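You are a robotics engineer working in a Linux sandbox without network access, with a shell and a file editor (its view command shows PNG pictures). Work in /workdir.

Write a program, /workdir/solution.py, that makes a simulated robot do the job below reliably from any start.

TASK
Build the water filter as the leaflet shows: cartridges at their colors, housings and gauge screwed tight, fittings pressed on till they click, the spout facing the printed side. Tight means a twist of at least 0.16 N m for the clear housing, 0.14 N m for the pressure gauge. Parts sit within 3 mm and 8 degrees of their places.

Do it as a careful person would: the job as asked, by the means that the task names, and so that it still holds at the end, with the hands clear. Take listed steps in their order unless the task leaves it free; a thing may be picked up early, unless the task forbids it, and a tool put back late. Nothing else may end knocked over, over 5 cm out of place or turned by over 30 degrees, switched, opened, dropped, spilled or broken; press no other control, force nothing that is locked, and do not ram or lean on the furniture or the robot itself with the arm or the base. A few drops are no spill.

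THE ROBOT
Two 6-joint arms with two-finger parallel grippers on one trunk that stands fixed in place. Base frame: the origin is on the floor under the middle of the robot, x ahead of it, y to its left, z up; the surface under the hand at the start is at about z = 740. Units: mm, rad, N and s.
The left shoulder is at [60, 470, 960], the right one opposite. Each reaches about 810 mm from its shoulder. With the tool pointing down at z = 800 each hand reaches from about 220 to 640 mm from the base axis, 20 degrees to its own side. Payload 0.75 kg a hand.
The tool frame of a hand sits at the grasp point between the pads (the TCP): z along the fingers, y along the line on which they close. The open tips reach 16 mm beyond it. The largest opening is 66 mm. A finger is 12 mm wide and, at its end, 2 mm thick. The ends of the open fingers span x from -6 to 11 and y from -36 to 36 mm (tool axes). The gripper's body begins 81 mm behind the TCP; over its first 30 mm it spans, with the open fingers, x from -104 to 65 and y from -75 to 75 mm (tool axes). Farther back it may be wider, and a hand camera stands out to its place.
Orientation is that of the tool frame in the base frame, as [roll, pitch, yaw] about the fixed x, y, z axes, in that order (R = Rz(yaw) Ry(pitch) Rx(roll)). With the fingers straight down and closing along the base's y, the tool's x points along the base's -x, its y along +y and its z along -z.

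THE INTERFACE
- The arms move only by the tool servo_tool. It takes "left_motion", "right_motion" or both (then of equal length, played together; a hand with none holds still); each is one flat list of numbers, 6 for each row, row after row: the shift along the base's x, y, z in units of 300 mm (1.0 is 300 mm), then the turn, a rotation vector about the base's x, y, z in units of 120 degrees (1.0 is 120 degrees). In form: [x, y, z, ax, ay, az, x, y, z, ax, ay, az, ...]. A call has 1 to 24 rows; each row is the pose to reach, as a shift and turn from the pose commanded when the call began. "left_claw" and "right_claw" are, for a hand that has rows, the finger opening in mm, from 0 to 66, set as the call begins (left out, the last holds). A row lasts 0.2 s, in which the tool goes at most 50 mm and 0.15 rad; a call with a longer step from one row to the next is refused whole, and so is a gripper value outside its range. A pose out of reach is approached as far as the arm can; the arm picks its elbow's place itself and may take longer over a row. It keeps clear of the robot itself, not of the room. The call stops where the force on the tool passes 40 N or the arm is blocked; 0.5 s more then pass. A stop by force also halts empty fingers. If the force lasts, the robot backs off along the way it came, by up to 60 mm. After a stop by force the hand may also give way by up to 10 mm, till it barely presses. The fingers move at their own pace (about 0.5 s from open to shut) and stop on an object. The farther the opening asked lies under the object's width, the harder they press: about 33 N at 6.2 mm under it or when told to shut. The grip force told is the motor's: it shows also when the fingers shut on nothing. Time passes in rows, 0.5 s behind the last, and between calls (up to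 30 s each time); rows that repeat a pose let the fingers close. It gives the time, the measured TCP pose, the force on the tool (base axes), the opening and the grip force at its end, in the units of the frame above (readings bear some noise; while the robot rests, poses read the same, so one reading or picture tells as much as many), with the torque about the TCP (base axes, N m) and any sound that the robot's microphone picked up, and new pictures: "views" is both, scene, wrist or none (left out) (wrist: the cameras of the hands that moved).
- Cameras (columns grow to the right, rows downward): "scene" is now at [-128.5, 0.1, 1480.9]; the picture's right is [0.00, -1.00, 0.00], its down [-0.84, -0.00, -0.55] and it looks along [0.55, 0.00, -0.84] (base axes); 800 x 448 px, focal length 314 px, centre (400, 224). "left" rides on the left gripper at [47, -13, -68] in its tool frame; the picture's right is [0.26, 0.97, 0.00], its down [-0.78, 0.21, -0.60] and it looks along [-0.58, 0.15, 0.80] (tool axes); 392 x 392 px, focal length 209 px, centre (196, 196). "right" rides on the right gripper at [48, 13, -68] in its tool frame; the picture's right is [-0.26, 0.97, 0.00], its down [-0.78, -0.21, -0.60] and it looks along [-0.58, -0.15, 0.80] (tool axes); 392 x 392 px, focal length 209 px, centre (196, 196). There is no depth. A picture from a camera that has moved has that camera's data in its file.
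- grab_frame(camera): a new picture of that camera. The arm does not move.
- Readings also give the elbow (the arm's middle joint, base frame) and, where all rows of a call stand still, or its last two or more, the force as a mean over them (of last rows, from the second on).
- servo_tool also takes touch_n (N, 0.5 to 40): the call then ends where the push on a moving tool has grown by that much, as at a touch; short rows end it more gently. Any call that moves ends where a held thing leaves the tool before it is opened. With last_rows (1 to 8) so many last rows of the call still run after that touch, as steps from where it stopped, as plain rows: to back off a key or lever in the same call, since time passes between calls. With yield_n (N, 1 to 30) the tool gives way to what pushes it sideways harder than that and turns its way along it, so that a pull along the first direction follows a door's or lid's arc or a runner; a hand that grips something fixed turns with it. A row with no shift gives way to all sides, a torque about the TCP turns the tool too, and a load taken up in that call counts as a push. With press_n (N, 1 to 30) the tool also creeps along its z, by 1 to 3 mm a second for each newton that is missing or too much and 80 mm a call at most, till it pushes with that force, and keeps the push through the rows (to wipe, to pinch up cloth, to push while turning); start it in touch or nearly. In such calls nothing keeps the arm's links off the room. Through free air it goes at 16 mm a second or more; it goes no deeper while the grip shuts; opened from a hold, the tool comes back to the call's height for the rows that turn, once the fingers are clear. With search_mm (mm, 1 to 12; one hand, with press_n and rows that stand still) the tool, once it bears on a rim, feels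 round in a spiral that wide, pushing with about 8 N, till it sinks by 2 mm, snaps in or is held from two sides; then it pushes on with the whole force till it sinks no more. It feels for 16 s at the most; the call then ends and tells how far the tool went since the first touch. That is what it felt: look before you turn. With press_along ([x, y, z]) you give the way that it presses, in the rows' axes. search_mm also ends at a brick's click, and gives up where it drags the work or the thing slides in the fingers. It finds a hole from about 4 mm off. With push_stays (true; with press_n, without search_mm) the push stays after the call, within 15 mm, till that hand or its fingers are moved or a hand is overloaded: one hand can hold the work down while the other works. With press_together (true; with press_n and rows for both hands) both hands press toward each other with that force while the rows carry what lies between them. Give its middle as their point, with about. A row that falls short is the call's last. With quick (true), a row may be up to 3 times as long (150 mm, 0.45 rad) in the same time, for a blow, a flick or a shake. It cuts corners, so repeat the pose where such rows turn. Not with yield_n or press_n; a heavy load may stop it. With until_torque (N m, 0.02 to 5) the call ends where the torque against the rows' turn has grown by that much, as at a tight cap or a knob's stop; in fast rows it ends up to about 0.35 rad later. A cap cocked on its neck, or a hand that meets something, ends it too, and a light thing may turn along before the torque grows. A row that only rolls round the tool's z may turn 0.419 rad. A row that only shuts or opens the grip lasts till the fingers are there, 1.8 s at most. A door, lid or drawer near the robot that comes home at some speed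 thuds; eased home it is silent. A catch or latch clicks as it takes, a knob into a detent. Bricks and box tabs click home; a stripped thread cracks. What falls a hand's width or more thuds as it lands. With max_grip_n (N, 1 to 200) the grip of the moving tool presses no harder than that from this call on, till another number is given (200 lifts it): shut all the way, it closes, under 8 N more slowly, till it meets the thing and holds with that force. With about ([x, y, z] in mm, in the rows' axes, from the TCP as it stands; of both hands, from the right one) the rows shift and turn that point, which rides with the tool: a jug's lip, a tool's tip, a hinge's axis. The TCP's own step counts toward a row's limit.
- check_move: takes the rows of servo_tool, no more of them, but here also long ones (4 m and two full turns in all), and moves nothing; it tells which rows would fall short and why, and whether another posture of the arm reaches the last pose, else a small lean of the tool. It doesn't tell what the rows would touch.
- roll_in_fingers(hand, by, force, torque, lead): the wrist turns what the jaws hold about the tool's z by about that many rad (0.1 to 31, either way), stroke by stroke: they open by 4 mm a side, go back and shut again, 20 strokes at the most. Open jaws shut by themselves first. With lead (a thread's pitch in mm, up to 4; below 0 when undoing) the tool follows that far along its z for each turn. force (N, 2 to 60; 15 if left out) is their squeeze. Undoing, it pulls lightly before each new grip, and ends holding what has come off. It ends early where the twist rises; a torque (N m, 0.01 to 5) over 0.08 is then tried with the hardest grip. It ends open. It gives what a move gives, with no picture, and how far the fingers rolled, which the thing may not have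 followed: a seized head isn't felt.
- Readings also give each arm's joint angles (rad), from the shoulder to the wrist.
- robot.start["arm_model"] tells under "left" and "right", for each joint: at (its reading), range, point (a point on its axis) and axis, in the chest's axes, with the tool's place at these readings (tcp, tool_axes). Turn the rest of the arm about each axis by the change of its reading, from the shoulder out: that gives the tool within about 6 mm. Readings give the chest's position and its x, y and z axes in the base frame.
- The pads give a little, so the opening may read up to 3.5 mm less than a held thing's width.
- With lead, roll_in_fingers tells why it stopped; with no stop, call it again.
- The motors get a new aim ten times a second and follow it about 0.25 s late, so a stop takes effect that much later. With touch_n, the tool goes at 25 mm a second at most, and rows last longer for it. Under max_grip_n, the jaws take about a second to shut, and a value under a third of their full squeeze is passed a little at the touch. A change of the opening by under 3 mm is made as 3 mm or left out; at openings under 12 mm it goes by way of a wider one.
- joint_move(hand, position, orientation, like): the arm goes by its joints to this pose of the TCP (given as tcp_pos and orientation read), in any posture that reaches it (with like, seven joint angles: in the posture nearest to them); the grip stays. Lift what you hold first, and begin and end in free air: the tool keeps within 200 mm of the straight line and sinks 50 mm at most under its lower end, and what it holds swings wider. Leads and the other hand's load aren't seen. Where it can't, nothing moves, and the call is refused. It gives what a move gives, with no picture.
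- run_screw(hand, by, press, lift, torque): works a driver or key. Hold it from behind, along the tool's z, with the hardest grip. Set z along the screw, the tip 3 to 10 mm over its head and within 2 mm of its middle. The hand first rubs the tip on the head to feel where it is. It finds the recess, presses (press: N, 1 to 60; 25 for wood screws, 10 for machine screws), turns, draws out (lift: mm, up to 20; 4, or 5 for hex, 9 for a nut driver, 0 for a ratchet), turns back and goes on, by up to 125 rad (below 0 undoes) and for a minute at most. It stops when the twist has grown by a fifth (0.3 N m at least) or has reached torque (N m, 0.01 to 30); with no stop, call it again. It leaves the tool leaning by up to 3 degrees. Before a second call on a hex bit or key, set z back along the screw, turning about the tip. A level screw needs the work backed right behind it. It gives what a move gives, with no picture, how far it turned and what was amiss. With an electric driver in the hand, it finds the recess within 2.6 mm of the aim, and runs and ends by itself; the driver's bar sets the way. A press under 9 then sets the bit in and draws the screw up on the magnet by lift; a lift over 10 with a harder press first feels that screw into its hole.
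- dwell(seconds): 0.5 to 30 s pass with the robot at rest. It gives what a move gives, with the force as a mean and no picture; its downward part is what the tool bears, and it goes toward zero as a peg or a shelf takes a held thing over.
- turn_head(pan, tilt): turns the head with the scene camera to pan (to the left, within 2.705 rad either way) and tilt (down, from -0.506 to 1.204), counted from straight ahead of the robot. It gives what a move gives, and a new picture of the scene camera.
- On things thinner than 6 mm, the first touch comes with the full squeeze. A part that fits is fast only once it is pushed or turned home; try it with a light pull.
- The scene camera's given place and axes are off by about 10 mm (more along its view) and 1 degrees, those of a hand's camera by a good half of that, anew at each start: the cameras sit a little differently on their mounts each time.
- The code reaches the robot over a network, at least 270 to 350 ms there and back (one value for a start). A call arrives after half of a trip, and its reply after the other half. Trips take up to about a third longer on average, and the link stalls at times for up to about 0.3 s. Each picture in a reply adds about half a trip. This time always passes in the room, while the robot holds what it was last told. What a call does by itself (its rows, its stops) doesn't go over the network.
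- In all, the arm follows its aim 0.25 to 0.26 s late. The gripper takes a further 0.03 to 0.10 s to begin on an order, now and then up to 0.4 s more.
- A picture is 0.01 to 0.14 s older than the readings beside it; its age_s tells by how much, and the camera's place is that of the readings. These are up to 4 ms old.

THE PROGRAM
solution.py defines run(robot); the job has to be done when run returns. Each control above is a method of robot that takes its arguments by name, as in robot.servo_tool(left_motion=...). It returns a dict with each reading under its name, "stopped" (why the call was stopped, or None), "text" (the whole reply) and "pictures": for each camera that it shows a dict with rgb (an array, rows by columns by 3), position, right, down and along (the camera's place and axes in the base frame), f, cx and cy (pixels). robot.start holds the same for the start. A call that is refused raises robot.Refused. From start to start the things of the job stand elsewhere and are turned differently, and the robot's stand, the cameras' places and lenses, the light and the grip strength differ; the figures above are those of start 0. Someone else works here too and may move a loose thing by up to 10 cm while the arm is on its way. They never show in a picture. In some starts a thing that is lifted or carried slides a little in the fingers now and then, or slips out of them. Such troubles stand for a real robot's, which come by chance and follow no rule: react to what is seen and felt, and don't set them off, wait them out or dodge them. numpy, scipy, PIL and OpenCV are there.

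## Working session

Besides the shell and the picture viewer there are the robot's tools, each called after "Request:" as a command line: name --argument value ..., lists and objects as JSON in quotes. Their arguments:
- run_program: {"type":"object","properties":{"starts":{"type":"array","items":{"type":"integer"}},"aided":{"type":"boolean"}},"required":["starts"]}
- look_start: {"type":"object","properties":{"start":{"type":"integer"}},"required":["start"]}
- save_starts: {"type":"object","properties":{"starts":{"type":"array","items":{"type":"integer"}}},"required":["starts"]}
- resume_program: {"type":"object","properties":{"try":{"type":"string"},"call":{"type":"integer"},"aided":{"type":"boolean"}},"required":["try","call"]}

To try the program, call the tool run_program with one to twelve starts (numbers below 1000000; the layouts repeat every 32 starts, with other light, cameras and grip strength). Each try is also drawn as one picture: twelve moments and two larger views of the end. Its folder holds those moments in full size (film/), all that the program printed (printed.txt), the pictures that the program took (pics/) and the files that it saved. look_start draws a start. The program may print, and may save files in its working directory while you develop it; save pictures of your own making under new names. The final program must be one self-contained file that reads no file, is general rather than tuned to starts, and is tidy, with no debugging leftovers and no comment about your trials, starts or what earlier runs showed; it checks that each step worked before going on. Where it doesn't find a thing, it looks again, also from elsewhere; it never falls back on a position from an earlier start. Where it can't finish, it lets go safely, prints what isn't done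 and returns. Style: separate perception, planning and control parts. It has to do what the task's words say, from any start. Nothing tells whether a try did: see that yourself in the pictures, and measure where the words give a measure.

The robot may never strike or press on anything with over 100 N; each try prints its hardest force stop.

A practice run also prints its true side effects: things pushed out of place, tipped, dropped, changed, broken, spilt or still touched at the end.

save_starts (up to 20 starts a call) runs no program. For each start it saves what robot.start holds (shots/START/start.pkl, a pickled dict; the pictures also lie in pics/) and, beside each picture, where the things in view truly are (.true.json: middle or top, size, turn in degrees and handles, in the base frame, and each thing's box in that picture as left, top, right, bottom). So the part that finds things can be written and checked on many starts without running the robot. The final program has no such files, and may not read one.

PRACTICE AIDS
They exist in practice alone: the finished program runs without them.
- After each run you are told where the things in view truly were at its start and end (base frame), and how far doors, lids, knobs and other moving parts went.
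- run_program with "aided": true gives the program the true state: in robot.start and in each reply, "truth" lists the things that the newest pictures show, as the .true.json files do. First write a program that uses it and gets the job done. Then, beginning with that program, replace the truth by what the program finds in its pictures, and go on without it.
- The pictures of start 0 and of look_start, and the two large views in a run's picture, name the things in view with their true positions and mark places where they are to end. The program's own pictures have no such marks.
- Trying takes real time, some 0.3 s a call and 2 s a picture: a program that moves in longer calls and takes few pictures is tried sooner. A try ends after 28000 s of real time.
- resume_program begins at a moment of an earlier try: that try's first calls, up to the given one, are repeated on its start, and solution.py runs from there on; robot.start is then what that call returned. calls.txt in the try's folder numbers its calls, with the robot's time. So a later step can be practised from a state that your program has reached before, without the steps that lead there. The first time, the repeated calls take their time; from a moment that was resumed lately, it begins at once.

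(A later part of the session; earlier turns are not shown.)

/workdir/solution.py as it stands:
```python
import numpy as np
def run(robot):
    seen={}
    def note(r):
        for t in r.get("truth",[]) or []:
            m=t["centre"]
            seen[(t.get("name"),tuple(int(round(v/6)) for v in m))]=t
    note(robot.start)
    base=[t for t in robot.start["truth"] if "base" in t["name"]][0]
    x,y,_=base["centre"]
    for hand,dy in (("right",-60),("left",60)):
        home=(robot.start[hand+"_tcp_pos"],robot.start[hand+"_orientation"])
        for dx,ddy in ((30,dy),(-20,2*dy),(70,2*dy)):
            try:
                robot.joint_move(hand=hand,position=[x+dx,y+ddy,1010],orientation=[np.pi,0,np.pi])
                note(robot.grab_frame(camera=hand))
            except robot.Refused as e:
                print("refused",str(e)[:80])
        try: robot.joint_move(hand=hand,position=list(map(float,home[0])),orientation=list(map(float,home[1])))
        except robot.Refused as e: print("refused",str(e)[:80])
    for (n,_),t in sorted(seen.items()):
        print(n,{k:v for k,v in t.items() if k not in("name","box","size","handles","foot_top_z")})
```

View /workdir/v/a.png

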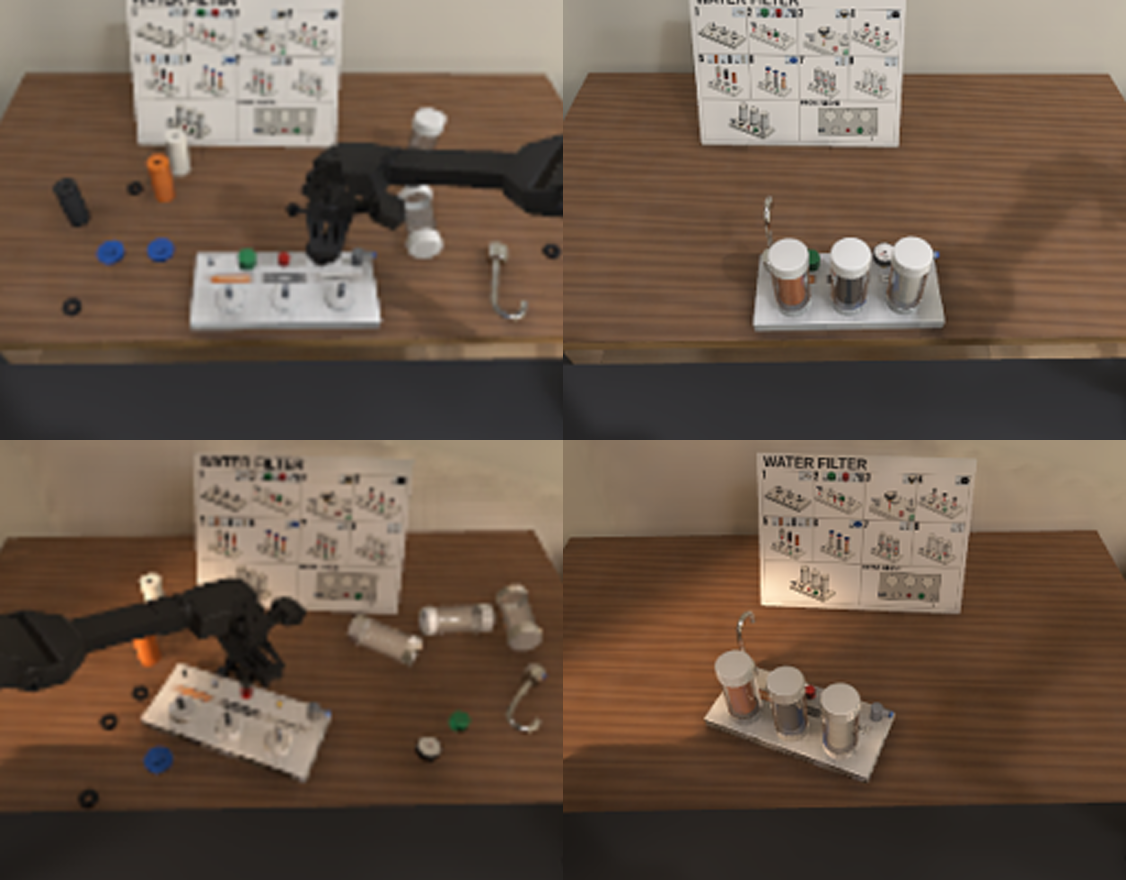

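Request:
resume_program --try "058_start154" --call 470 --aided true

```text
start 154: the program ran to its end; ended at 958 s after 14 calls; force stops 0; side effects: none; picture: runs/061_start154/film.png
truly, at the start (base frame, mm): filter base middle [540.0, -39.0, 775.0], turned 97.0 degrees; rubber seal middle [314.0, 323.0, 744.0], turned -40.0 degrees; white cartridge middle [637.0, 181.0, 785.0], turned -160.0 degrees; blue centering cap middle [427.0, 194.0, 748.0], turned 141.0 degrees; rubber seal middle [578.0, 264.0, 744.0], turned -153.0 degrees; black cartridge middle [504.0, 356.0, 785.0], turned 125.0 degrees; blue centering cap middle [281.0, -34.0, 748.0], turned 40.0 degrees; rubber seal middle [409.0, -43.0, 744.0], turned 110.0 degrees; orange cartridge middle [564.0, 204.0, 785.0], turned -17.0 degrees; blue centering cap middle [423.0, 281.0, 748.0], turned 41.0 degrees; inlet elbow middle [396.0, -182.0, 749.0], turned 11.0 degrees; red port cap middle [635.0, -384.0, 749.0], turned 89.0 degrees; green flow knob middle [298.0, -282.0, 751.0], turned -29.0 degrees; pressure gauge middle [473.0, -417.0, 756.0], turned -102.0 degrees; clear housing middle [473.0, -274.0, 768.0], turned 177.0 degrees; clear housing middle [640.0, -303.0, 805.0], turned -82.0 degrees
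truly, at the end (base frame, mm): filter base middle [338.0, -24.0, 775.0], turned 90.0 degrees; rubber seal middle [314.0, 323.0, 744.0], turned -40.0 degrees; white cartridge middle [637.0, 181.0, 785.0], turned -160.0 degrees; blue centering cap middle [427.0, 194.0, 748.0], turned 141.0 degrees; rubber seal middle [578.0, 264.0, 744.0], turned -153.0 degrees; black cartridge middle [504.0, 356.0, 785.0], turned 125.0 degrees; blue centering cap middle [358.0, -598.0, 748.0], turned -6.0 degrees; rubber seal middle [419.0, -508.0, 744.0], turned 66.0 degrees; orange cartridge middle [564.0, 204.0, 785.0], turned -17.0 degrees; blue centering cap middle [423.0, 281.0, 748.0], turned 41.0 degrees; inlet elbow middle [383.0, -157.0, 781.0], turned 91.0 degrees; red port cap middle [382.0, -24.0, 776.0], turned -17.0 degrees; green flow knob middle [382.0, 38.0, 777.0], turned 136.0 degrees; pressure gauge middle [382.0, -86.0, 782.0], turned -86.0 degrees; clear housing middle [473.0, -274.0, 768.0], turned 177.0 degrees; clear housing middle [640.0, -303.0, 805.0], turned -82.0 degrees
black cartridge {'centre': [504.0, 356.0, 785.0], 'yaw': 125.0, 'tilt': 0}
blue centering cap {'centre': [358.0, -598.0, 748.0], 'yaw': -6.0, 'tilt': 0}
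blue centering cap {'centre': [423.0, 281.0, 748.0], 'yaw': 41.0, 'tilt': 0}
blue centering cap {'centre': [427.0, 194.0, 748.0], 'yaw': 141.0, 'tilt': 0}
clear housing {'centre': [473.0, -274.0, 768.0], 'yaw': 177.0, 'tilt': 90}
clear housing {'centre': [640.0, -303.0, 805.0], 'yaw': -82.0, 'tilt': 0}
filter base {'centre': [338.0, -24.0, 775.0], 'yaw': 90.0, 'tilt': 0}
green flow knob {'centre': [382.0, 38.0, 777.0], 'yaw': 136.0, 'tilt': 0}
inlet elbow {'centre': [383.0, -157.0, 781.0], 'yaw': 91.0, 'tilt': 0}
orange cartridge {'centre': [564.0, 204.0, 785.0], 'yaw': -17.0, 'tilt': 0}
pressure gauge {'centre': [382.0, -86.0, 782.0], 'yaw': -86.0, 'tilt': 0}
red port cap {'centre': [382.0, -24.0, 776.0], 'yaw': -17.0, 'tilt': 0}
rubber seal {'centre': [314.0, 323.0, 744.0], 'yaw': -40.0, 'tilt': 0}
rubber seal {'centre': [419.0, -508.0, 744.0], 'yaw': 66.0, 'tilt': 0}
rubber seal {'centre': [578.0, 264.0, 744.0], 'yaw': -153.0, 'tilt': 0}
white cartridge {'centre': [637.0, 181.0, 785.0], 'yaw': -160.0, 'tilt': 0}
```

Request:
resume_program --try "058_start157" --call 552 --aided true

```text
start 157: the program ran to its end; ended at 1112 s after 12 calls; force stops 0; side effects: none; picture: runs/062_start157/film.png
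truly, at the start (base frame, mm): filter base middle [496.0, 24.0, 775.0], turned 107.0 degrees; rubber seal middle [236.0, 290.0, 744.0], turned -4.0 degrees; white cartridge middle [653.0, 239.0, 785.0], turned 87.0 degrees; blue centering cap middle [317.0, 20.0, 748.0], turned -5.0 degrees; rubber seal middle [440.0, 242.0, 744.0], turned 11.0 degrees; black cartridge middle [503.0, 416.0, 785.0], turned -80.0 degrees; blue centering cap middle [291.0, 88.0, 748.0], turned 0.0 degrees; rubber seal middle [379.0, 287.0, 744.0], turned 36.0 degrees; orange cartridge middle [528.0, 238.0, 785.0], turned -114.0 degrees; blue centering cap middle [302.0, 189.0, 748.0], turned -76.0 degrees; inlet elbow middle [430.0, -206.0, 749.0], turned -31.0 degrees; red port cap middle [345.0, -129.0, 749.0], turned -66.0 degrees; green flow knob middle [363.0, -325.0, 751.0], turned -116.0 degrees; pressure gauge middle [303.0, -255.0, 756.0], turned 113.0 degrees; clear housing middle [542.0, -216.0, 768.0], turned 58.0 degrees; clear housing middle [593.0, -369.0, 768.0], turned -87.0 degrees
truly, at the end (base frame, mm): filter base middle [374.0, 61.0, 775.0], turned 67.0 degrees; rubber seal middle [236.0, 290.0, 744.0], turned -4.0 degrees; white cartridge middle [653.0, 239.0, 785.0], turned 87.0 degrees; blue centering cap middle [341.0, -602.0, 748.0], turned -94.0 degrees; rubber seal middle [440.0, 242.0, 744.0], turned 11.0 degrees; black cartridge middle [503.0, 416.0, 785.0], turned -80.0 degrees; blue centering cap middle [474.0, -602.0, 748.0], turned -69.0 degrees; rubber seal middle [379.0, 287.0, 744.0], turned 36.0 degrees; orange cartridge middle [528.0, 238.0, 785.0], turned -114.0 degrees; blue centering cap middle [302.0, 189.0, 748.0], turned -76.0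 degrees; inlet elbow middle [363.0, -78.0, 781.0], turned 69.0 degrees; red port cap middle [414.0, 44.0, 776.0], turned 106.0 degrees; green flow knob middle [438.0, 101.0, 777.0], turned 146.0 degrees; pressure gauge middle [391.0, -13.0, 782.0], turned 106.0 degrees; clear housing middle [542.0, -216.0, 768.0], turned 58.0 degrees; clear housing middle [593.0, -369.0, 768.0], turned -87.0 degrees
refused it found no way there; nothing moved
refused it found no way there; nothing moved
black cartridge {'centre': [503.0, 416.0, 785.0], 'yaw': -80.0, 'tilt': 0}
blue centering cap {'centre': [302.0, 189.0, 748.0], 'yaw': -76.0, 'tilt': 0}
blue centering cap {'centre': [341.0, -602.0, 748.0], 'yaw': -94.0, 'tilt': 0}
blue centering cap {'centre': [474.0, -602.0, 748.0], 'yaw': -69.0, 'tilt': 0}
clear housing {'centre': [542.0, -216.0, 768.0], 'yaw': 58.0, 'tilt': 90}
clear housing {'centre': [593.0, -369.0, 768.0], 'yaw': -87.0, 'tilt': 90}
filter base {'centre': [374.0, 61.0, 775.0], 'yaw': 67.0, 'tilt': 0}
green flow knob {'centre': [438.0, 101.0, 777.0], 'yaw': 146.0, 'tilt': 0}
inlet elbow {'centre': [363.0, -78.0, 781.0], 'yaw': 69.0, 'tilt': 0}
orange cartridge {'centre': [528.0, 238.0, 785.0], 'yaw': -114.0, 'tilt': 0}
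pressure gauge {'centre': [391.0, -13.0, 782.0], 'yaw': 106.0, 'tilt': 0}
red port cap {'centre': [414.0, 44.0, 776.0], 'yaw': 106.0, 'tilt': 0}
rubber seal {'centre': [236.0, 290.0, 744.0], 'yaw': -4.0, 'tilt': 0}
rubber seal {'centre': [379.0, 287.0, 744.0], 'yaw': 36.0, 'tilt': 0}
rubber seal {'centre': [440.0, 242.0, 744.0], 'yaw': 11.0, 'tilt': 0}
white cartridge {'centre': [653.0, 239.0, 785.0], 'yaw': 87.0, 'tilt': 0}
```

```bash
cd /workdir; cp final_058.py solution.py
```

```text
(no output)
```

```bash
cd /workdir; cmp solution.py runs/058_start163/solution.py && echo "solution.py is the tested file"; grep -nE "open\(['\"]|pickle|np\.load|imread|imwrite|\.save\(|truth|TODO|debug|trial|start [0-9]|import os|import sys" solution.py; echo ---; grep -nE "^import|^from" solution.py; echo ---; grep -n "print(" solution.py; echo ---; grep -nE "^# " solution.py | head -40; sed -n 1,25p solution.py; python3 - <<'EOF'
import cv2,numpy as np,glob
rows=[]
for s in (155,162,163):
    F=sorted(glob.glob(f'/workdir/runs/058_start{s}/film/*.png'))
    ims=[]
    for f in (F[6],F[7],F[8],F[11]):
        i=cv2.imread(f); h,w=i.shape[:2]
        i=cv2.resize(i[int(h*.22):int(h*.72),int(w*.22):int(w*.72)],None,fx=1.25,fy=1.25,interpolation=cv2.INTER_CUBIC)
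        cv2.putText(i,f'{s} '+f.split('/')[-1][3:-4],(3,14),0,.5,(0,255,255)); ims.append(i)
    rows.append(np.hstack(ims))
cv2.imwrite('/workdir/v/a.png',np.vstack(rows))
EOF
```

```text
solution.py is the tested file
---
7:from dataclasses import dataclass, field, replace
8:from functools import cache, cached_property
9:from itertools import chain, product
11:import cv2
12:import numpy as np
13:from scipy.optimize import nnls
14:from scipy.spatial import ConvexHull
15:from scipy.spatial.transform import Rotation
---
2110:        print('Not done, or not surely: ' + ', '.join(left) if left else 'The filter is built.')
2120:                print('Mishap:', mishap)
2137:                print('Could not draw back:', mishap)
2141:                print('Could not park:', mishap)
2395:                print('Mishap:', mishap)
---
22:# ======================================================================================== geometry
118:# ========================================================================================== models
462:# ====================================================================================== perception
464:# Each material's colour next to that of the table: mean and deviation of (log brightness, red - blue, green excess).
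1254:# ======================================================================================== planning
1782:# ========================================================================================= control
2059:# ============================================================================================= job
2063:# How deep a part has to be on before it is let go (mm), and how hard it is pushed to get there (N).
"""Builds the three-stage water filter with two arms, as its leaflet shows.

The file has five parts: models (shapes and arm kinematics), perception (what is where), planning
(which hand, which grasp, which way), control (moving the soft arms precisely) and the job itself.
Lengths are in mm, angles in rad, forces in N; poses are 4x4 matrices.
"""
from dataclasses import dataclass, field, replace
from functools import cache, cached_property
from itertools import chain, product

import cv2
import numpy as np
from scipy.optimize import nnls
from scipy.spatial import ConvexHull
from scipy.spatial.transform import Rotation

DEG = np.pi / 180
TABLE_Z = 740.0
HANDS = ('left', 'right')


# ======================================================================================== geometry

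def pose(x=0.0, y=0.0, z=0.0):
    """A pure shift; like the turns below it takes arrays and then gives arrays of poses."""
```

View /workdir/v/a.png

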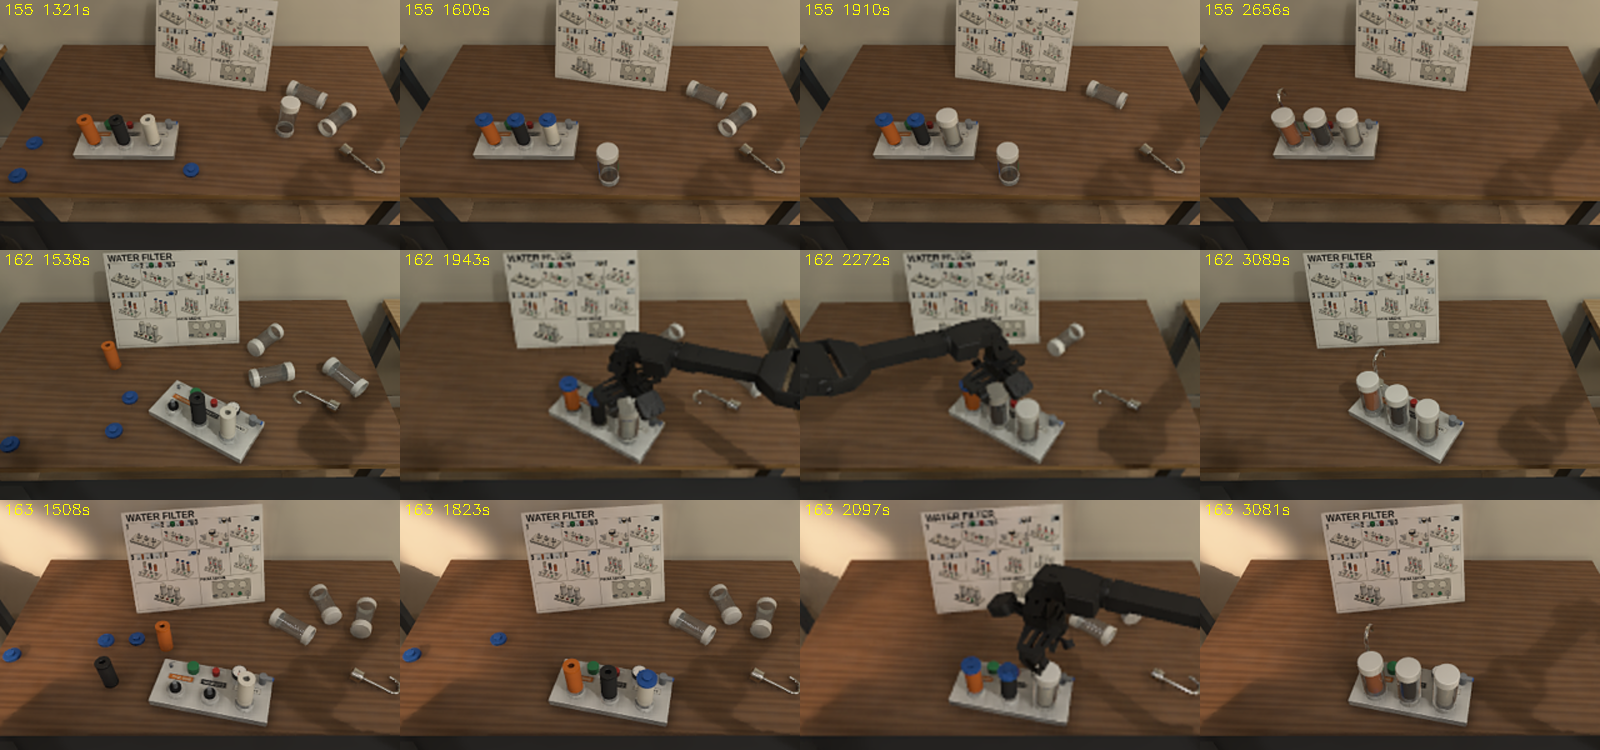

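Request:
run_program --starts '[164,165,166,167,168,169,170,171,172,173,174,175]'

```text
start 164: the program ran to its end; ended at 2817 s after 1525 calls; force stops 0; side effects: none; picture: runs/063_start164/film.png
truly, at the start (base frame, mm): filter base middle [523.0, 120.0, 775.0], turned -92.0 degrees; rubber seal middle [657.0, 519.0, 744.0], turned 173.0 degrees; white cartridge middle [343.0, 369.0, 785.0], turned 178.0 degrees; blue centering cap middle [522.0, 448.0, 748.0], turned 21.0 degrees; rubber seal middle [436.0, 371.0, 744.0], turned 133.0 degrees; black cartridge middle [395.0, 479.0, 785.0], turned 2.0 degrees; blue centering cap middle [390.0, 237.0, 748.0], turned -153.0 degrees; rubber seal middle [313.0, 219.0, 744.0], turned 38.0 degrees; orange cartridge middle [542.0, 321.0, 785.0], turned 146.0 degrees; blue centering cap middle [358.0, 554.0, 748.0], turned -95.0 degrees; inlet elbow middle [354.0, 77.0, 749.0], turned -113.0 degrees; green flow knob middle [587.0, -269.0, 751.0], turned 177.0 degrees; pressure gauge middle [390.0, -101.0, 756.0], turned 74.0 degrees; clear housing middle [537.0, -83.0, 768.0], turned 175.0 degrees; clear housing middle [684.0, -195.0, 768.0], turned 58.0 degrees; clear housing middle [532.0, -310.0, 768.0], turned 147.0 degrees
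truly, at the end (base frame, mm): filter base middle [504.0, 230.0, 775.0], turned -110.0 degrees; white cartridge middle [561.0, 303.0, 834.0], turned 173.0 degrees; black cartridge middle [531.0, 220.0, 834.0], turned -18.0 degrees; orange cartridge middle [500.0, 138.0, 834.0], turned 50.0 degrees; inlet elbow middle [510.0, 370.0, 781.0], turned -111.0 degrees; red port cap middle [463.0, 245.0, 776.0], turned 53.0 degrees; green flow knob middle [442.0, 187.0, 777.0], turned -143.0 degrees; pressure gauge middle [485.0, 303.0, 782.0], turned -66.0 degrees; clear housing middle [562.0, 303.0, 832.0], turned 9.0 degrees; clear housing middle [500.0, 138.0, 832.0], turned -1.0 degrees; clear housing middle [531.0, 220.0, 832.0], turned -21.0 degrees; chrome spout middle [403.0, 135.0, 833.0], turned -108.0 degrees
The filter is built.

start 165: the program ran to its end; ended at 2896 s after 1647 calls; force stops 1, the hardest at 40 N; side effects: none; picture: runs/063_start165/film.png
truly, at the start (base frame, mm): filter base middle [498.0, 158.0, 775.0], turned 88.0 degrees; rubber seal middle [306.0, 224.0, 744.0], turned -114.0 degrees; white cartridge middle [579.0, 425.0, 785.0], turned 167.0 degrees; blue centering cap middle [426.0, 389.0, 748.0], turned -157.0 degrees; rubber seal middle [341.0, 329.0, 744.0], turned 37.0 degrees; black cartridge middle [668.0, 489.0, 785.0], turned 129.0 degrees; blue centering cap middle [373.0, 159.0, 748.0], turned 98.0 degrees; rubber seal middle [336.0, 428.0, 744.0], turned 52.0 degrees; orange cartridge middle [661.0, 291.0, 785.0], turned 37.0 degrees; blue centering cap middle [382.0, 543.0, 748.0], turned 109.0 degrees; inlet elbow middle [292.0, 95.0, 749.0], turned 75.0 degrees; red port cap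 middle [371.0, 74.0, 749.0], turned 23.0 degrees; green flow knob middle [379.0, -3.0, 751.0], turned 65.0 degrees; pressure gauge middle [403.0, -75.0, 756.0], turned -179.0 degrees; clear housing middle [587.0, -69.0, 768.0], turned -158.0 degrees; clear housing middle [644.0, -173.0, 768.0], turned 175.0 degrees
truly, at the end (base frame, mm): filter base middle [477.0, 201.0, 775.0], turned 94.0 degrees; rubber seal middle [456.0, 112.0, 784.0], turned -112.0 degrees; white cartridge middle [456.0, 112.0, 834.0], turned 170.0 degrees; rubber seal middle [449.0, 199.0, 785.0], turned 44.0 degrees; black cartridge middle [449.0, 199.0, 834.0], turned 104.0 degrees; orange cartridge middle [442.0, 287.0, 834.0], turned 25.0 degrees; inlet elbow middle [532.0, 72.0, 781.0], turned 95.0 degrees; red port cap middle [521.0, 205.0, 776.0], turned 43.0 degrees; green flow knob middle [516.0, 266.0, 777.0], turned 92.0 degrees; pressure gauge middle [526.0, 143.0, 782.0], turned -144.0 degrees; clear housing middle [456.0, 111.0, 832.0], turned -24.0 degrees; clear housing middle [449.0, 199.0, 832.0], turned 5.0 degrees; clear housing middle [442.0, 287.0, 832.0], turned -40.0 degrees; chrome spout middle [529.0, 330.0, 833.0], turned 95.0 degrees
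Mishap: a pose is out of reach
Mishap: a pose is out of reach
Could not draw back: a pose is out of reach
The filter is built.

start 166: the program ran to its end; ended at 3018 s after 1645 calls; force stops 0; side effects: none; picture: runs/063_start166/film.png
truly, at the start (base frame, mm): filter base middle [370.0, -18.0, 775.0], turned 120.0 degrees; rubber seal middle [370.0, 363.0, 744.0], turned -166.0 degrees; white cartridge middle [366.0, 208.0, 785.0], turned -15.0 degrees; blue centering cap middle [281.0, 256.0, 748.0], turned 158.0 degrees; rubber seal middle [347.0, 288.0, 744.0], turned -158.0 degrees; black cartridge middle [507.0, 336.0, 785.0], turned 95.0 degrees; blue centering cap middle [461.0, 193.0, 748.0], turned 64.0 degrees; rubber seal middle [470.0, 469.0, 744.0], turned 118.0 degrees; orange cartridge middle [585.0, 136.0, 785.0], turned 163.0 degrees; blue centering cap middle [629.0, 341.0, 748.0], turned -168.0 degrees; inlet elbow middle [262.0, -286.0, 749.0], turned 101.0 degrees; red port cap middle [360.0, -450.0, 749.0], turned 6.0 degrees; green flow knob middle [485.0, -419.0, 751.0], turned 44.0 degrees; pressure gauge middle [326.0, -313.0, 756.0], turned -70.0 degrees; clear housing middle [547.0, -230.0, 768.0], turned 0.0 degrees; clear housing middle [498.0, -310.0, 768.0], turned 167.0 degrees
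truly, at the end (base frame, mm): filter base middle [329.0, 21.0, 775.0], turned 76.0 degrees; white cartridge middle [282.0, -58.0, 834.0], turned -29.0 degrees; black cartridge middle [302.0, 27.0, 834.0], turned 51.0 degrees; orange cartridge middle [324.0, 113.0, 834.0], turned 135.0 degrees; inlet elbow middle [340.0, -119.0, 781.0], turned 75.0 degrees; red port cap middle [372.0, 10.0, 776.0], turned 173.0 degrees; green flow knob middle [387.0, 70.0, 777.0], turned 150.0 degrees; pressure gauge middle [357.0, -50.0, 782.0], turned -39.0 degrees; clear housing middle [323.0, 113.0, 832.0], turned -133.0 degrees; clear housing middle [302.0, 27.0, 832.0], turned -164.0 degrees; clear housing middle [281.0, -58.0, 832.0], turned -14.0 degrees; chrome spout middle [419.0, 126.0, 833.0], turned 77.0 degrees
Mishap: the rubber seal is not where it was
Mishap: the rubber seal has turned too far in the fingers
The filter is built.

start 167: the program ran to its end; ended at 2814 s after 1560 calls; force stops 0; side effects: none; picture: runs/063_start167/film.png
truly, at the start (base frame, mm): filter base middle [405.0, 0.0, 775.0], turned -90.0 degrees; white cartridge middle [536.0, 408.0, 785.0], turned -148.0 degrees; blue centering cap middle [279.0, 169.0, 748.0], turned -92.0 degrees; rubber seal middle [531.0, 56.0, 744.0], turned -39.0 degrees; black cartridge middle [395.0, 480.0, 785.0], turned 50.0 degrees; blue centering cap middle [249.0, 53.0, 748.0], turned -30.0 degrees; rubber seal middle [425.0, 308.0, 744.0], turned 46.0 degrees; orange cartridge middle [444.0, 224.0, 785.0], turned -64.0 degrees; blue centering cap middle [362.0, 215.0, 748.0], turned 117.0 degrees; inlet elbow middle [261.0, -419.0, 749.0], turned 130.0 degrees;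 red port cap middle [271.0, -88.0, 749.0], turned -156.0 degrees; green flow knob middle [237.0, -156.0, 751.0], turned -91.0 degrees; pressure gauge middle [379.0, -280.0, 756.0], turned 125.0 degrees; clear housing middle [477.0, -238.0, 768.0], turned 79.0 degrees; clear housing middle [603.0, -324.0, 768.0], turned -46.0 degrees; clear housing middle [592.0, -493.0, 768.0], turned 38.0 degrees
truly, at the end (base frame, mm): filter base middle [385.0, 125.0, 775.0], turned -99.0 degrees; white cartridge middle [427.0, 208.0, 834.0], turned -174.0 degrees; black cartridge middle [413.0, 121.0, 834.0], turned 10.0 degrees; orange cartridge middle [399.0, 34.0, 834.0], turned -147.0 degrees; inlet elbow middle [363.0, 263.0, 781.0], turned -99.0 degrees; red port cap middle [342.0, 132.0, 776.0], turned 83.0 degrees; green flow knob middle [332.0, 71.0, 777.0], turned 155.0 degrees; pressure gauge middle [352.0, 193.0, 782.0], turned -170.0 degrees; clear housing middle [427.0, 208.0, 832.0], turned 48.0 degrees; clear housing middle [399.0, 34.0, 832.0], turned 80.0 degrees; clear housing middle [413.0, 121.0, 832.0], turned 20.0 degrees; chrome spout middle [305.0, 12.0, 833.0], turned -98.0 degrees
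Mishap: the red port cap is not where it was
Mishap: stopped in row 5 (left hand): the held thing left the tool; the commanded pose is now the measured one
The filter is built.

start 168: the program ran to its end; ended at 2604 s after 1471 calls; force stops 0; side effects: none; picture: runs/063_start168/film.png
truly, at the start (base frame, mm): filter base middle [491.0, 57.0, 775.0], turned 69.0 degrees; rubber seal middle [566.0, 282.0, 744.0], turned 41.0 degrees; white cartridge middle [485.0, 462.0, 785.0], turned -145.0 degrees; blue centering cap middle [317.0, 204.0, 748.0], turned -58.0 degrees; rubber seal middle [355.0, 334.0, 744.0], turned 176.0 degrees; black cartridge middle [580.0, 454.0, 785.0], turned 36.0 degrees; blue centering cap middle [272.0, 131.0, 748.0], turned 2.0 degrees; rubber seal middle [353.0, 537.0, 744.0], turned -151.0 degrees; orange cartridge middle [536.0, 380.0, 785.0], turned -95.0 degrees; blue centering cap middle [450.0, 577.0, 748.0], turned 34.0 degrees; inlet elbow middle [323.0, -194.0, 749.0], turned -139.0 degrees; red port cap middle [456.0, -394.0, 749.0], turned -125.0 degrees; green flow knob middle [253.0, 49.0, 751.0], turned -13.0 degrees; pressure gauge middle [392.0, -188.0, 756.0], turned 56.0 degrees; clear housing middle [489.0, -167.0, 805.0], turned 11.0 degrees; clear housing middle [639.0, -219.0, 768.0], turned -177.0 degrees
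truly, at the end (base frame, mm): filter base middle [365.0, 31.0, 775.0], turned 59.0 degrees; white cartridge middle [295.0, -30.0, 834.0], turned 154.0 degrees; black cartridge middle [341.0, 46.0, 834.0], turned -9.0 degrees; orange cartridge middle [386.0, 121.0, 834.0], turned -126.0 degrees; inlet elbow middle [335.0, -106.0, 781.0], turned 59.0 degrees; red port cap middle [402.0, 8.0, 776.0], turned 8.0 degrees; green flow knob middle [434.0, 62.0, 777.0], turned 120.0 degrees; pressure gauge middle [371.0, -45.0, 782.0], turned -36.0 degrees; clear housing middle [296.0, -30.0, 832.0], turned 10.0 degrees; clear housing middle [340.0, 45.0, 832.0], turned 105.0 degrees; clear housing middle [385.0, 121.0, 832.0], turned -105.0 degrees; chrome spout middle [481.0, 106.0, 833.0], turned 60.0 degrees
The filter is built.

start 169: the program ran to its end; ended at 3083 s after 1672 calls; force stops 0; side effects: none; picture: runs/063_start169/film.png
truly, at the start (base frame, mm): filter base middle [502.0, -12.0, 775.0], turned -176.0 degrees; rubber seal middle [534.0, 296.0, 744.0], turned -33.0 degrees; white cartridge middle [458.0, 320.0, 785.0], turned -48.0 degrees; blue centering cap middle [651.0, 146.0, 748.0], turned -126.0 degrees; rubber seal middle [380.0, 410.0, 744.0], turned 7.0 degrees; black cartridge middle [676.0, 314.0, 785.0], turned -109.0 degrees; blue centering cap middle [753.0, 391.0, 748.0], turned 50.0 degrees; rubber seal middle [643.0, 402.0, 744.0], turned -138.0 degrees; orange cartridge middle [521.0, 171.0, 785.0], turned -18.0 degrees; blue centering cap middle [426.0, 153.0, 748.0], turned 59.0 degrees; inlet elbow middle [690.0, -185.0, 749.0], turned 83.0 degrees; red port cap middle [464.0, -318.0, 749.0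], turned 10.0 degrees; green flow knob middle [429.0, -149.0, 751.0], turned 135.0 degrees; pressure gauge middle [408.0, -284.0, 756.0], turned -50.0 degrees; clear housing middle [556.0, -214.0, 768.0], turned 24.0 degrees; clear housing middle [574.0, -311.0, 768.0], turned 3.0 degrees
truly, at the end (base frame, mm): filter base middle [388.0, 117.0, 775.0], turned 89.0 degrees; white cartridge middle [359.0, 29.0, 834.0], turned -78.0 degrees; black cartridge middle [360.0, 118.0, 834.0], turned -158.0 degrees; orange cartridge middle [360.0, 206.0, 834.0], turned -17.0 degrees; inlet elbow middle [430.0, -16.0, 781.0], turned 90.0 degrees; red port cap middle [432.0, 117.0, 776.0], turned 115.0 degrees; green flow knob middle [432.0, 179.0, 777.0], turned -180.0 degrees; pressure gauge middle [431.0, 55.0, 782.0], turned 159.0 degrees; clear housing middle [359.0, 29.0, 832.0], turned -60.0 degrees; clear housing middle [361.0, 205.0, 832.0], turned -46.0 degrees; clear housing middle [360.0, 117.0, 832.0], turned 32.0 degrees; chrome spout middle [451.0, 241.0, 833.0], turned 92.0 degrees
The filter is built.

start 170: the program ran to its end; ended at 2753 s after 1480 calls; force stops 0; side effects: none; picture: runs/063_start170/film.png
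truly, at the start (base frame, mm): filter base middle [443.0, -2.0, 775.0], turned 106.0 degrees; rubber seal middle [296.0, 280.0, 744.0], turned -107.0 degrees; white cartridge middle [646.0, 243.0, 785.0], turned 107.0 degrees; blue centering cap middle [607.0, -30.0, 748.0], turned -11.0 degrees; rubber seal middle [654.0, 364.0, 744.0], turned -139.0 degrees; black cartridge middle [664.0, 431.0, 785.0], turned 59.0 degrees; blue centering cap middle [581.0, 448.0, 748.0], turned -35.0 degrees; rubber seal middle [359.0, 321.0, 744.0], turned 76.0 degrees; orange cartridge middle [451.0, 286.0, 785.0], turned -110.0 degrees; blue centering cap middle [356.0, 484.0, 748.0], turned -131.0 degrees; inlet elbow middle [482.0, -232.0, 749.0], turned -84.0 degrees; red port cap middle [723.0, -426.0, 749.0], turned 151.0 degrees; green flow knob middle [363.0, -365.0, 751.0], turned 16.0 degrees; pressure gauge middle [375.0, -268.0, 756.0], turned -169.0 degrees; clear housing middle [598.0, -143.0, 805.0], turned -81.0 degrees; clear housing middle [574.0, -337.0, 768.0], turned -49.0 degrees
truly, at the end (base frame, mm): filter base middle [343.0, 47.0, 775.0], turned 85.0 degrees; white cartridge middle [307.0, -37.0, 834.0], turned 57.0 degrees; black cartridge middle [314.0, 50.0, 834.0], turned 9.0 degrees; orange cartridge middle [323.0, 137.0, 834.0], turned -145.0 degrees; inlet elbow middle [374.0, -89.0, 781.0], turned 84.0 degrees; red port cap middle [387.0, 43.0, 776.0], turned -125.0 degrees; green flow knob middle [392.0, 105.0, 777.0], turned -94.0 degrees; pressure gauge middle [381.0, -19.0, 782.0], turned -159.0 degrees; clear housing middle [307.0, -38.0, 832.0], turned -41.0 degrees; clear housing middle [323.0, 137.0, 832.0], turned -155.0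 degrees; clear housing middle [315.0, 50.0, 832.0], turned -6.0 degrees; chrome spout middle [416.0, 166.0, 833.0], turned 88.0 degrees
Mishap: the rubber seal has turned too far in the fingers
Mishap: the blue cap is not where it was
The filter is built.

start 171: the program ran to its end; ended at 2756 s after 1459 calls; force stops 0; side effects: none; picture: runs/063_start171/film.png
truly, at the start (base frame, mm): filter base middle [437.0, 0.0, 775.0], turned -87.0 degrees; rubber seal middle [489.0, 236.0, 744.0], turned -36.0 degrees; white cartridge middle [511.0, 328.0, 785.0], turned -73.0 degrees; blue centering cap middle [294.0, 42.0, 748.0], turned -155.0 degrees; rubber seal middle [360.0, 383.0, 744.0], turned 121.0 degrees; black cartridge middle [643.0, 368.0, 785.0], turned -64.0 degrees; blue centering cap middle [329.0, 311.0, 748.0], turned 173.0 degrees; rubber seal middle [610.0, 206.0, 744.0], turned 156.0 degrees; orange cartridge middle [380.0, 224.0, 785.0], turned 110.0 degrees; blue centering cap middle [437.0, 407.0, 748.0], turned 148.0 degrees; inlet elbow middle [462.0, -448.0, 749.0], turned 168.0 degrees; red port cap middle [315.0, -232.0, 749.0], turned -159.0 degrees; green flow knob middle [298.0, -66.0, 751.0], turned 132.0 degrees; pressure gauge middle [382.0, -241.0, 756.0], turned 165.0 degrees; clear housing middle [559.0, -135.0, 768.0], turned 140.0 degrees; clear housing middle [502.0, -348.0, 768.0], turned 41.0 degrees
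truly, at the end (base frame, mm): filter base middle [384.0, 166.0, 775.0], turned -68.0 degrees; white cartridge middle [377.0, 259.0, 834.0], turned -95.0 degrees; black cartridge middle [410.0, 177.0, 834.0], turned -86.0 degrees; orange cartridge middle [444.0, 95.0, 834.0], turned 43.0 degrees; inlet elbow middle [293.0, 272.0, 781.0], turned -67.0 degrees; red port cap middle [344.0, 149.0, 776.0], turned 15.0 degrees; green flow knob middle [367.0, 92.0, 777.0], turned 155.0 degrees; pressure gauge middle [320.0, 207.0, 782.0], turned -67.0 degrees; clear housing middle [410.0, 177.0, 832.0], turned 91.0 degrees; clear housing middle [377.0, 258.0, 832.0], turned 6.0 degrees; clear housing middle [444.0, 95.0, 832.0], turned 8.0 degrees; chrome spout middle [375.0, 27.0, 833.0], turned -66.0 degrees
Mishap: the red port cap is not where it was
The filter is built.

start 172: the program ran to its end; ended at 2705 s after 1448 calls; force stops 0; side effects: none; picture: runs/063_start172/film.png
truly, at the start (base frame, mm): filter base middle [455.0, 50.0, 775.0], turned -90.0 degrees; rubber seal middle [347.0, -11.0, 744.0], turned 79.0 degrees; white cartridge middle [445.0, 393.0, 785.0], turned 5.0 degrees; blue centering cap middle [596.0, 29.0, 748.0], turned 140.0 degrees; rubber seal middle [258.0, 240.0, 744.0], turned 80.0 degrees; black cartridge middle [632.0, 392.0, 785.0], turned 63.0 degrees; blue centering cap middle [409.0, 481.0, 748.0], turned -38.0 degrees; rubber seal middle [387.0, 366.0, 744.0], turned 141.0 degrees; orange cartridge middle [458.0, 286.0, 785.0], turned -87.0 degrees; blue centering cap middle [285.0, 151.0, 748.0], turned 33.0 degrees; inlet elbow middle [241.0, -100.0, 749.0], turned 78.0 degrees; red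 port cap middle [260.0, -272.0, 749.0], turned -22.0 degrees; green flow knob middle [661.0, -337.0, 751.0], turned 57.0 degrees; pressure gauge middle [309.0, -212.0, 756.0], turned 94.0 degrees; clear housing middle [527.0, -164.0, 768.0], turned 161.0 degrees; clear housing middle [456.0, -282.0, 768.0], turned -23.0 degrees
truly, at the end (base frame, mm): filter base middle [421.0, 178.0, 775.0], turned -70.0 degrees; white cartridge middle [417.0, 271.0, 834.0], turned -7.0 degrees; black cartridge middle [447.0, 188.0, 834.0], turned 40.0 degrees; orange cartridge middle [478.0, 105.0, 834.0], turned -95.0 degrees; inlet elbow middle [334.0, 288.0, 781.0], turned -69.0 degrees; red port cap middle [380.0, 163.0, 776.0], turned -32.0 degrees; green flow knob middle [401.0, 105.0, 777.0], turned 107.0 degrees; pressure gauge middle [359.0, 221.0, 782.0], turned 68.0 degrees; clear housing middle [448.0, 188.0, 832.0], turned -9.0 degrees; clear housing middle [417.0, 271.0, 832.0], turned 6.0 degrees; clear housing middle [478.0, 105.0, 832.0], turned -21.0 degrees; chrome spout middle [406.0, 41.0, 833.0], turned -69.0 degrees
Mishap: stopped in row 6 (left hand): the held thing left the tool; the commanded pose is now the measured one
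The filter is built.

start 173: the program ran to its end; ended at 2739 s after 1540 calls; force stops 0; side effects: none; picture: runs/063_start173/film.png
truly, at the start (base frame, mm): filter base middle [505.0, 0.0, 775.0], turned -90.0 degrees; rubber seal middle [378.0, 120.0, 744.0], turned 35.0 degrees; white cartridge middle [529.0, 258.0, 785.0], turned -161.0 degrees; blue centering cap middle [382.0, 7.0, 748.0], turned -123.0 degrees; rubber seal middle [403.0, 200.0, 744.0], turned -11.0 degrees; black cartridge middle [378.0, 386.0, 785.0], turned 106.0 degrees; blue centering cap middle [609.0, 351.0, 748.0], turned 56.0 degrees; rubber seal middle [540.0, 330.0, 744.0], turned -35.0 degrees; orange cartridge middle [629.0, 185.0, 785.0], turned -150.0 degrees; blue centering cap middle [356.0, 493.0, 748.0], turned 4.0 degrees; inlet elbow middle [292.0, -77.0, 749.0], turned 74.0 degrees; red port cap middle [378.0, -189.0, 749.0], turned 29.0 degrees; green flow knob middle [381.0, -253.0, 751.0], turned -82.0 degrees; pressure gauge middle [480.0, -298.0, 756.0], turned -81.0 degrees; clear housing middle [589.0, -224.0, 768.0], turned -116.0 degrees; clear housing middle [499.0, -227.0, 805.0], turned -80.0 degrees
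truly, at the end (base frame, mm): filter base middle [345.0, 140.0, 775.0], turned -89.0 degrees; white cartridge middle [372.0, 228.0, 834.0], turned -175.0 degrees; black cartridge middle [373.0, 140.0, 834.0], turned 76.0 degrees; orange cartridge middle [374.0, 52.0, 834.0], turned -179.0 degrees; inlet elbow middle [299.0, 272.0, 781.0], turned -89.0 degrees; red port cap middle [301.0, 139.0, 776.0], turned -152.0 degrees; green flow knob middle [302.0, 77.0, 777.0], turned -82.0 degrees; pressure gauge middle [300.0, 201.0, 782.0], turned -5.0 degrees; clear housing middle [373.0, 140.0, 832.0], turned -119.0 degrees; clear housing middle [372.0, 228.0, 832.0], turned -49.0 degrees; clear housing middle [374.0, 52.0, 832.0], turned -104.0 degrees; chrome spout middle [285.0, 14.0, 833.0], turned -87.0 degrees
The filter is built.

start 174: the program ran to its end; ended at 2513 s after 1407 calls; force stops 0; side effects: none; picture: runs/063_start174/film.png
truly, at the start (base frame, mm): filter base middle [318.0, -28.0, 775.0], turned -83.0 degrees; rubber seal middle [443.0, 195.0, 744.0], turned -82.0 degrees; white cartridge middle [368.0, 220.0, 785.0], turned 138.0 degrees; blue centering cap middle [262.0, 246.0, 748.0], turned 66.0 degrees; rubber seal middle [300.0, 332.0, 744.0], turned -113.0 degrees; black cartridge middle [489.0, 301.0, 785.0], turned -2.0 degrees; blue centering cap middle [624.0, 293.0, 748.0], turned 125.0 degrees; rubber seal middle [609.0, 380.0, 744.0], turned 165.0 degrees; orange cartridge middle [496.0, 144.0, 785.0], turned -179.0 degrees; blue centering cap middle [499.0, 410.0, 748.0], turned -9.0 degrees; inlet elbow middle [473.0, -370.0, 749.0], turned 90.0 degrees; red port cap middle [343.0, -220.0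, 749.0], turned -88.0 degrees; green flow knob middle [267.0, -296.0, 751.0], turned -30.0 degrees; pressure gauge middle [388.0, -283.0, 756.0], turned -39.0 degrees; clear housing middle [498.0, -151.0, 768.0], turned 101.0 degrees; clear housing middle [489.0, -295.0, 805.0], turned -87.0 degrees
truly, at the end (base frame, mm): filter base middle [342.0, -9.0, 775.0], turned -81.0 degrees; white cartridge middle [355.0, 83.0, 834.0], turned 116.0 degrees; blue centering cap middle [383.0, -91.0, 882.0], turned -131.0 degrees; black cartridge middle [369.0, -5.0, 834.0], turned 21.0 degrees; blue centering cap middle [369.0, -5.0, 882.0], turned 85.0 degrees; orange cartridge middle [384.0, -91.0, 834.0], turned 147.0 degrees; inlet elbow middle [276.0, 115.0, 781.0], turned -80.0 degrees; red port cap middle [298.0, -16.0, 776.0], turned -78.0 degrees; green flow knob middle [308.0, -77.0, 777.0], turned -6.0 degrees; pressure gauge middle [288.0, 45.0, 782.0], turned -59.0 degrees; clear housing middle [383.0, -91.0, 832.0], turned -51.0 degrees; clear housing middle [355.0, 82.0, 832.0], turned -76.0 degrees; clear housing middle [369.0, -4.0, 832.0], turned -21.0 degrees; chrome spout middle [301.0, -142.0, 833.0], turned -79.0 degrees
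The filter is built.

start 175: the program ran to its end; ended at 2712 s after 1463 calls; force stops 0; side effects: none; picture: runs/063_start175/film.png
truly, at the start (base frame, mm): filter base middle [389.0, 25.0, 775.0], turned -85.0 degrees; rubber seal middle [254.0, 138.0, 744.0], turned 90.0 degrees; white cartridge middle [489.0, 358.0, 785.0], turned 5.0 degrees; blue centering cap middle [249.0, -38.0, 748.0], turned -164.0 degrees; rubber seal middle [338.0, 282.0, 744.0], turned -156.0 degrees; black cartridge middle [516.0, 516.0, 785.0], turned 87.0 degrees; blue centering cap middle [428.0, 237.0, 748.0], turned 22.0 degrees; rubber seal middle [283.0, 376.0, 744.0], turned -114.0 degrees; orange cartridge middle [519.0, 253.0, 785.0], turned -68.0 degrees; blue centering cap middle [235.0, 82.0, 748.0], turned 88.0 degrees; inlet elbow middle [239.0, -187.0, 749.0], turned 96.0 degrees; red port cap middle [528.0, -24.0, 749.0], turned 28.0 degrees; green flow knob middle [532.0, -200.0, 751.0], turned -150.0 degrees; pressure gauge middle [354.0, -305.0, 756.0], turned 163.0 degrees; clear housing middle [423.0, -221.0, 768.0], turned 173.0 degrees; clear housing middle [535.0, -363.0, 768.0], turned -43.0 degrees
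truly, at the end (base frame, mm): filter base middle [365.0, 23.0, 775.0], turned -84.0 degrees; white cartridge middle [383.0, 114.0, 834.0], turned -35.0 degrees; black cartridge middle [393.0, 27.0, 834.0], turned 18.0 degrees; orange cartridge middle [402.0, -61.0, 834.0], turned -95.0 degrees; blue centering cap middle [403.0, -60.0, 882.0], turned -40.0 degrees; inlet elbow middle [307.0, 150.0, 781.0], turned -85.0 degrees; red port cap middle [321.0, 18.0, 776.0], turned 34.0 degrees; green flow knob middle [328.0, -43.0, 777.0], turned -114.0 degrees; pressure gauge middle [315.0, 80.0, 782.0], turned -161.0 degrees; clear housing middle [383.0, 114.0, 832.0], turned -77.0 degrees; clear housing middle [402.0, -61.0, 832.0], turned 93.0 degrees; clear housing middle [393.0, 26.0, 832.0], turned 127.0 degrees; chrome spout middle [317.0, -106.0, 833.0], turned -85.0 degrees
The filter is built.
```

```bash
cd /workdir; cmp solution.py final_058.py && cmp solution.py runs/063_start165/solution.py && echo "solution.py is the tested file"; cat runs/063_start165/printed.txt; echo; awk 'NF>4' runs/063_start165/calls.txt | head -20; grep turn_head runs/063_start165/calls.txt | tr '\n' ';'; echo; ls runs/063_start165/film; grep -n "out of reach" -B8 -A3 solution.py | head -60; sed -n 2095,2145p solution.py
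```

```text
solution.py is the tested file
Mishap: a pose is out of reach
Mishap: a pose is out of reach
Could not draw back: a pose is out of reach
The filter is built.

7 14.9 s turn_head;40 144.1 s turn_head;97 272.5 s turn_head;98 280.1 s turn_head;129 349.1 s turn_head;228 506.2 s turn_head;297 607.2 s turn_head;339 691.6 s turn_head;485 930.4 s turn_head;522 996.5 s turn_head;566 1067.2 s turn_head;624 1154.7 s turn_head;651 1208.1 s turn_head;690 1270.6 s turn_head;736 1340.1 s turn_head;785 1412.4 s turn_head;887 1552.5 s turn_head;929 1620.6 s turn_head;976 1706.5 s turn_head;1009 1777.2 s turn_head;1173 2047.3 s turn_head;1202 2108.3 s turn_head;1358 2363.9 s turn_head;1388 2428.9 s turn_head;1524 2661.7 s turn_head;1553 2721.1 s turn_head;
00_0s.png
01_92s.png
02_272s.png
03_478s.png
04_729s.png
05_1049s.png
06_1339s.png
07_1777s.png
08_2047s.png
09_2338s.png
10_2662s.png
11_2896s.png
137-    return waist, upper, fore, roll, pitch, hand, hand @ pose(z=HAND_LENGTH)
138-
139-
140-def forward(q):
141-    return links(q)[-1]
142-
143-
144-def solve_arm(T):
145:    """Joint angles (elbow up, wrist bent down) for tool poses seen from the shoulder; NaN out of reach."""
146-    wrist = T[..., :3, 3] - HAND_LENGTH * T[..., :3, 2]
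147-    upper, offset = np.hypot(ELBOW_OFFSET, LINK), np.arctan2(ELBOW_OFFSET, LINK)
148-    cosine = (length(wrist) ** 2 - upper ** 2 - LINK ** 2) / (2 * upper * LINK)
--
1839-
1840-    @property
1841-    def width(self):
1842-        return self.read('gripper_width')
1843-
1844-    def posture(self, T):
1845-        q = self.calibration.joints(self.hand, T)
1846-        if not ((q > JOINT_LOW) & (q < JOINT_HIGH)).all():
1847:            raise Mishap('a pose is out of reach')
1848-        return q
1849-
1850-    def error(self, T, point):
--
1896-        if claw is not None:
1897-            options[self.hand + '_claw'] = float(claw)
1898-        while rows:
1899-            count, start = len(rows) if len(rows) <= 24 else 18, forward(self.command)
1900-            motion = [np.r_[(T - start)[:3, 3] / 300, rotation_vector(T @ inverse(start)) / (120 * DEG)]
1901-                      for T in forward(rows[:count])]
1902-            reading = self.link.call('servo_tool', **{self.hand + '_motion': np.ravel(motion).tolist()}, **options)
1903-            self.command, rows = rows[count - 1], rows[count:]
1904:            if reading['stopped'] or 'out of reach' in reading['text']:
1905-                miss = between(forward(self.command), forward(self.q))
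1906-                self.resync()
1907-                if 'the torque grew' in str(reading['stopped']):
1908-                    return False
1909-                if 'passed its limit' in str(reading['stopped']):
1910-                    raise Overload(reading['stopped'])
1911-                if reading['stopped'] or length(miss[:3]) > 20 or length(miss[3:]) > 0.2:
1912:                    raise Mishap(reading['stopped'] or 'a pose is out of reach')
1913-        return True
1914-
1915-    def follow(self, postures, **options):
        self.link = Link(robot)
        self.world = World(robot.start)
        self.planner = Planner(self.world)
        self.arms = {hand: Arm(self.link, hand, self.world.calibration) for hand in HANDS}
        self.places = leaflet_steps()

    def run(self):
        if self.persist(self.survey, 3):
            self.persist(self.position_base, 5)
            for place in self.places:
                self.link.clicked = False
                if not self.persist(lambda: self.advance(place), 10) and place.part is None:
                    break
        self.recover()
        left = [str(place) for place in self.places if not place.done]
        print('Not done, or not surely: ' + ', '.join(left) if left else 'The filter is built.')

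    def persist(self, step, mishaps):
        """Repeats a step until it tells that its aim is reached; False if that fails too often."""
        self.planner.restlessness = 0.0
        for _ in range(mishaps + 14):
            try:
                if step():
                    return True
            except TROUBLES as mishap:
                print('Mishap:', mishap)
                self.planner.restlessness += 0.5
                self.recover()
                mishaps -= 1
                if not mishaps:
                    break
        return False

    def recover(self):
        """Lets go, draws both hands back and parks them."""
        for arm in self.arms.values():
            try:
                if not self.is_parked(arm):
                    arm.relax()
                    arm.open(min(arm.width + 12, MAX_OPENING))
                    arm.line(backed(arm.tool, 30))
            except TROUBLES as mishap:
                print('Could not draw back:', mishap)
            try:
                self.park(arm)
            except TROUBLES as mishap:
                print('Could not park:', mishap)

    # ---- getting about and looking

    def travel(self, arm, goal, opening=None, load=None):
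```

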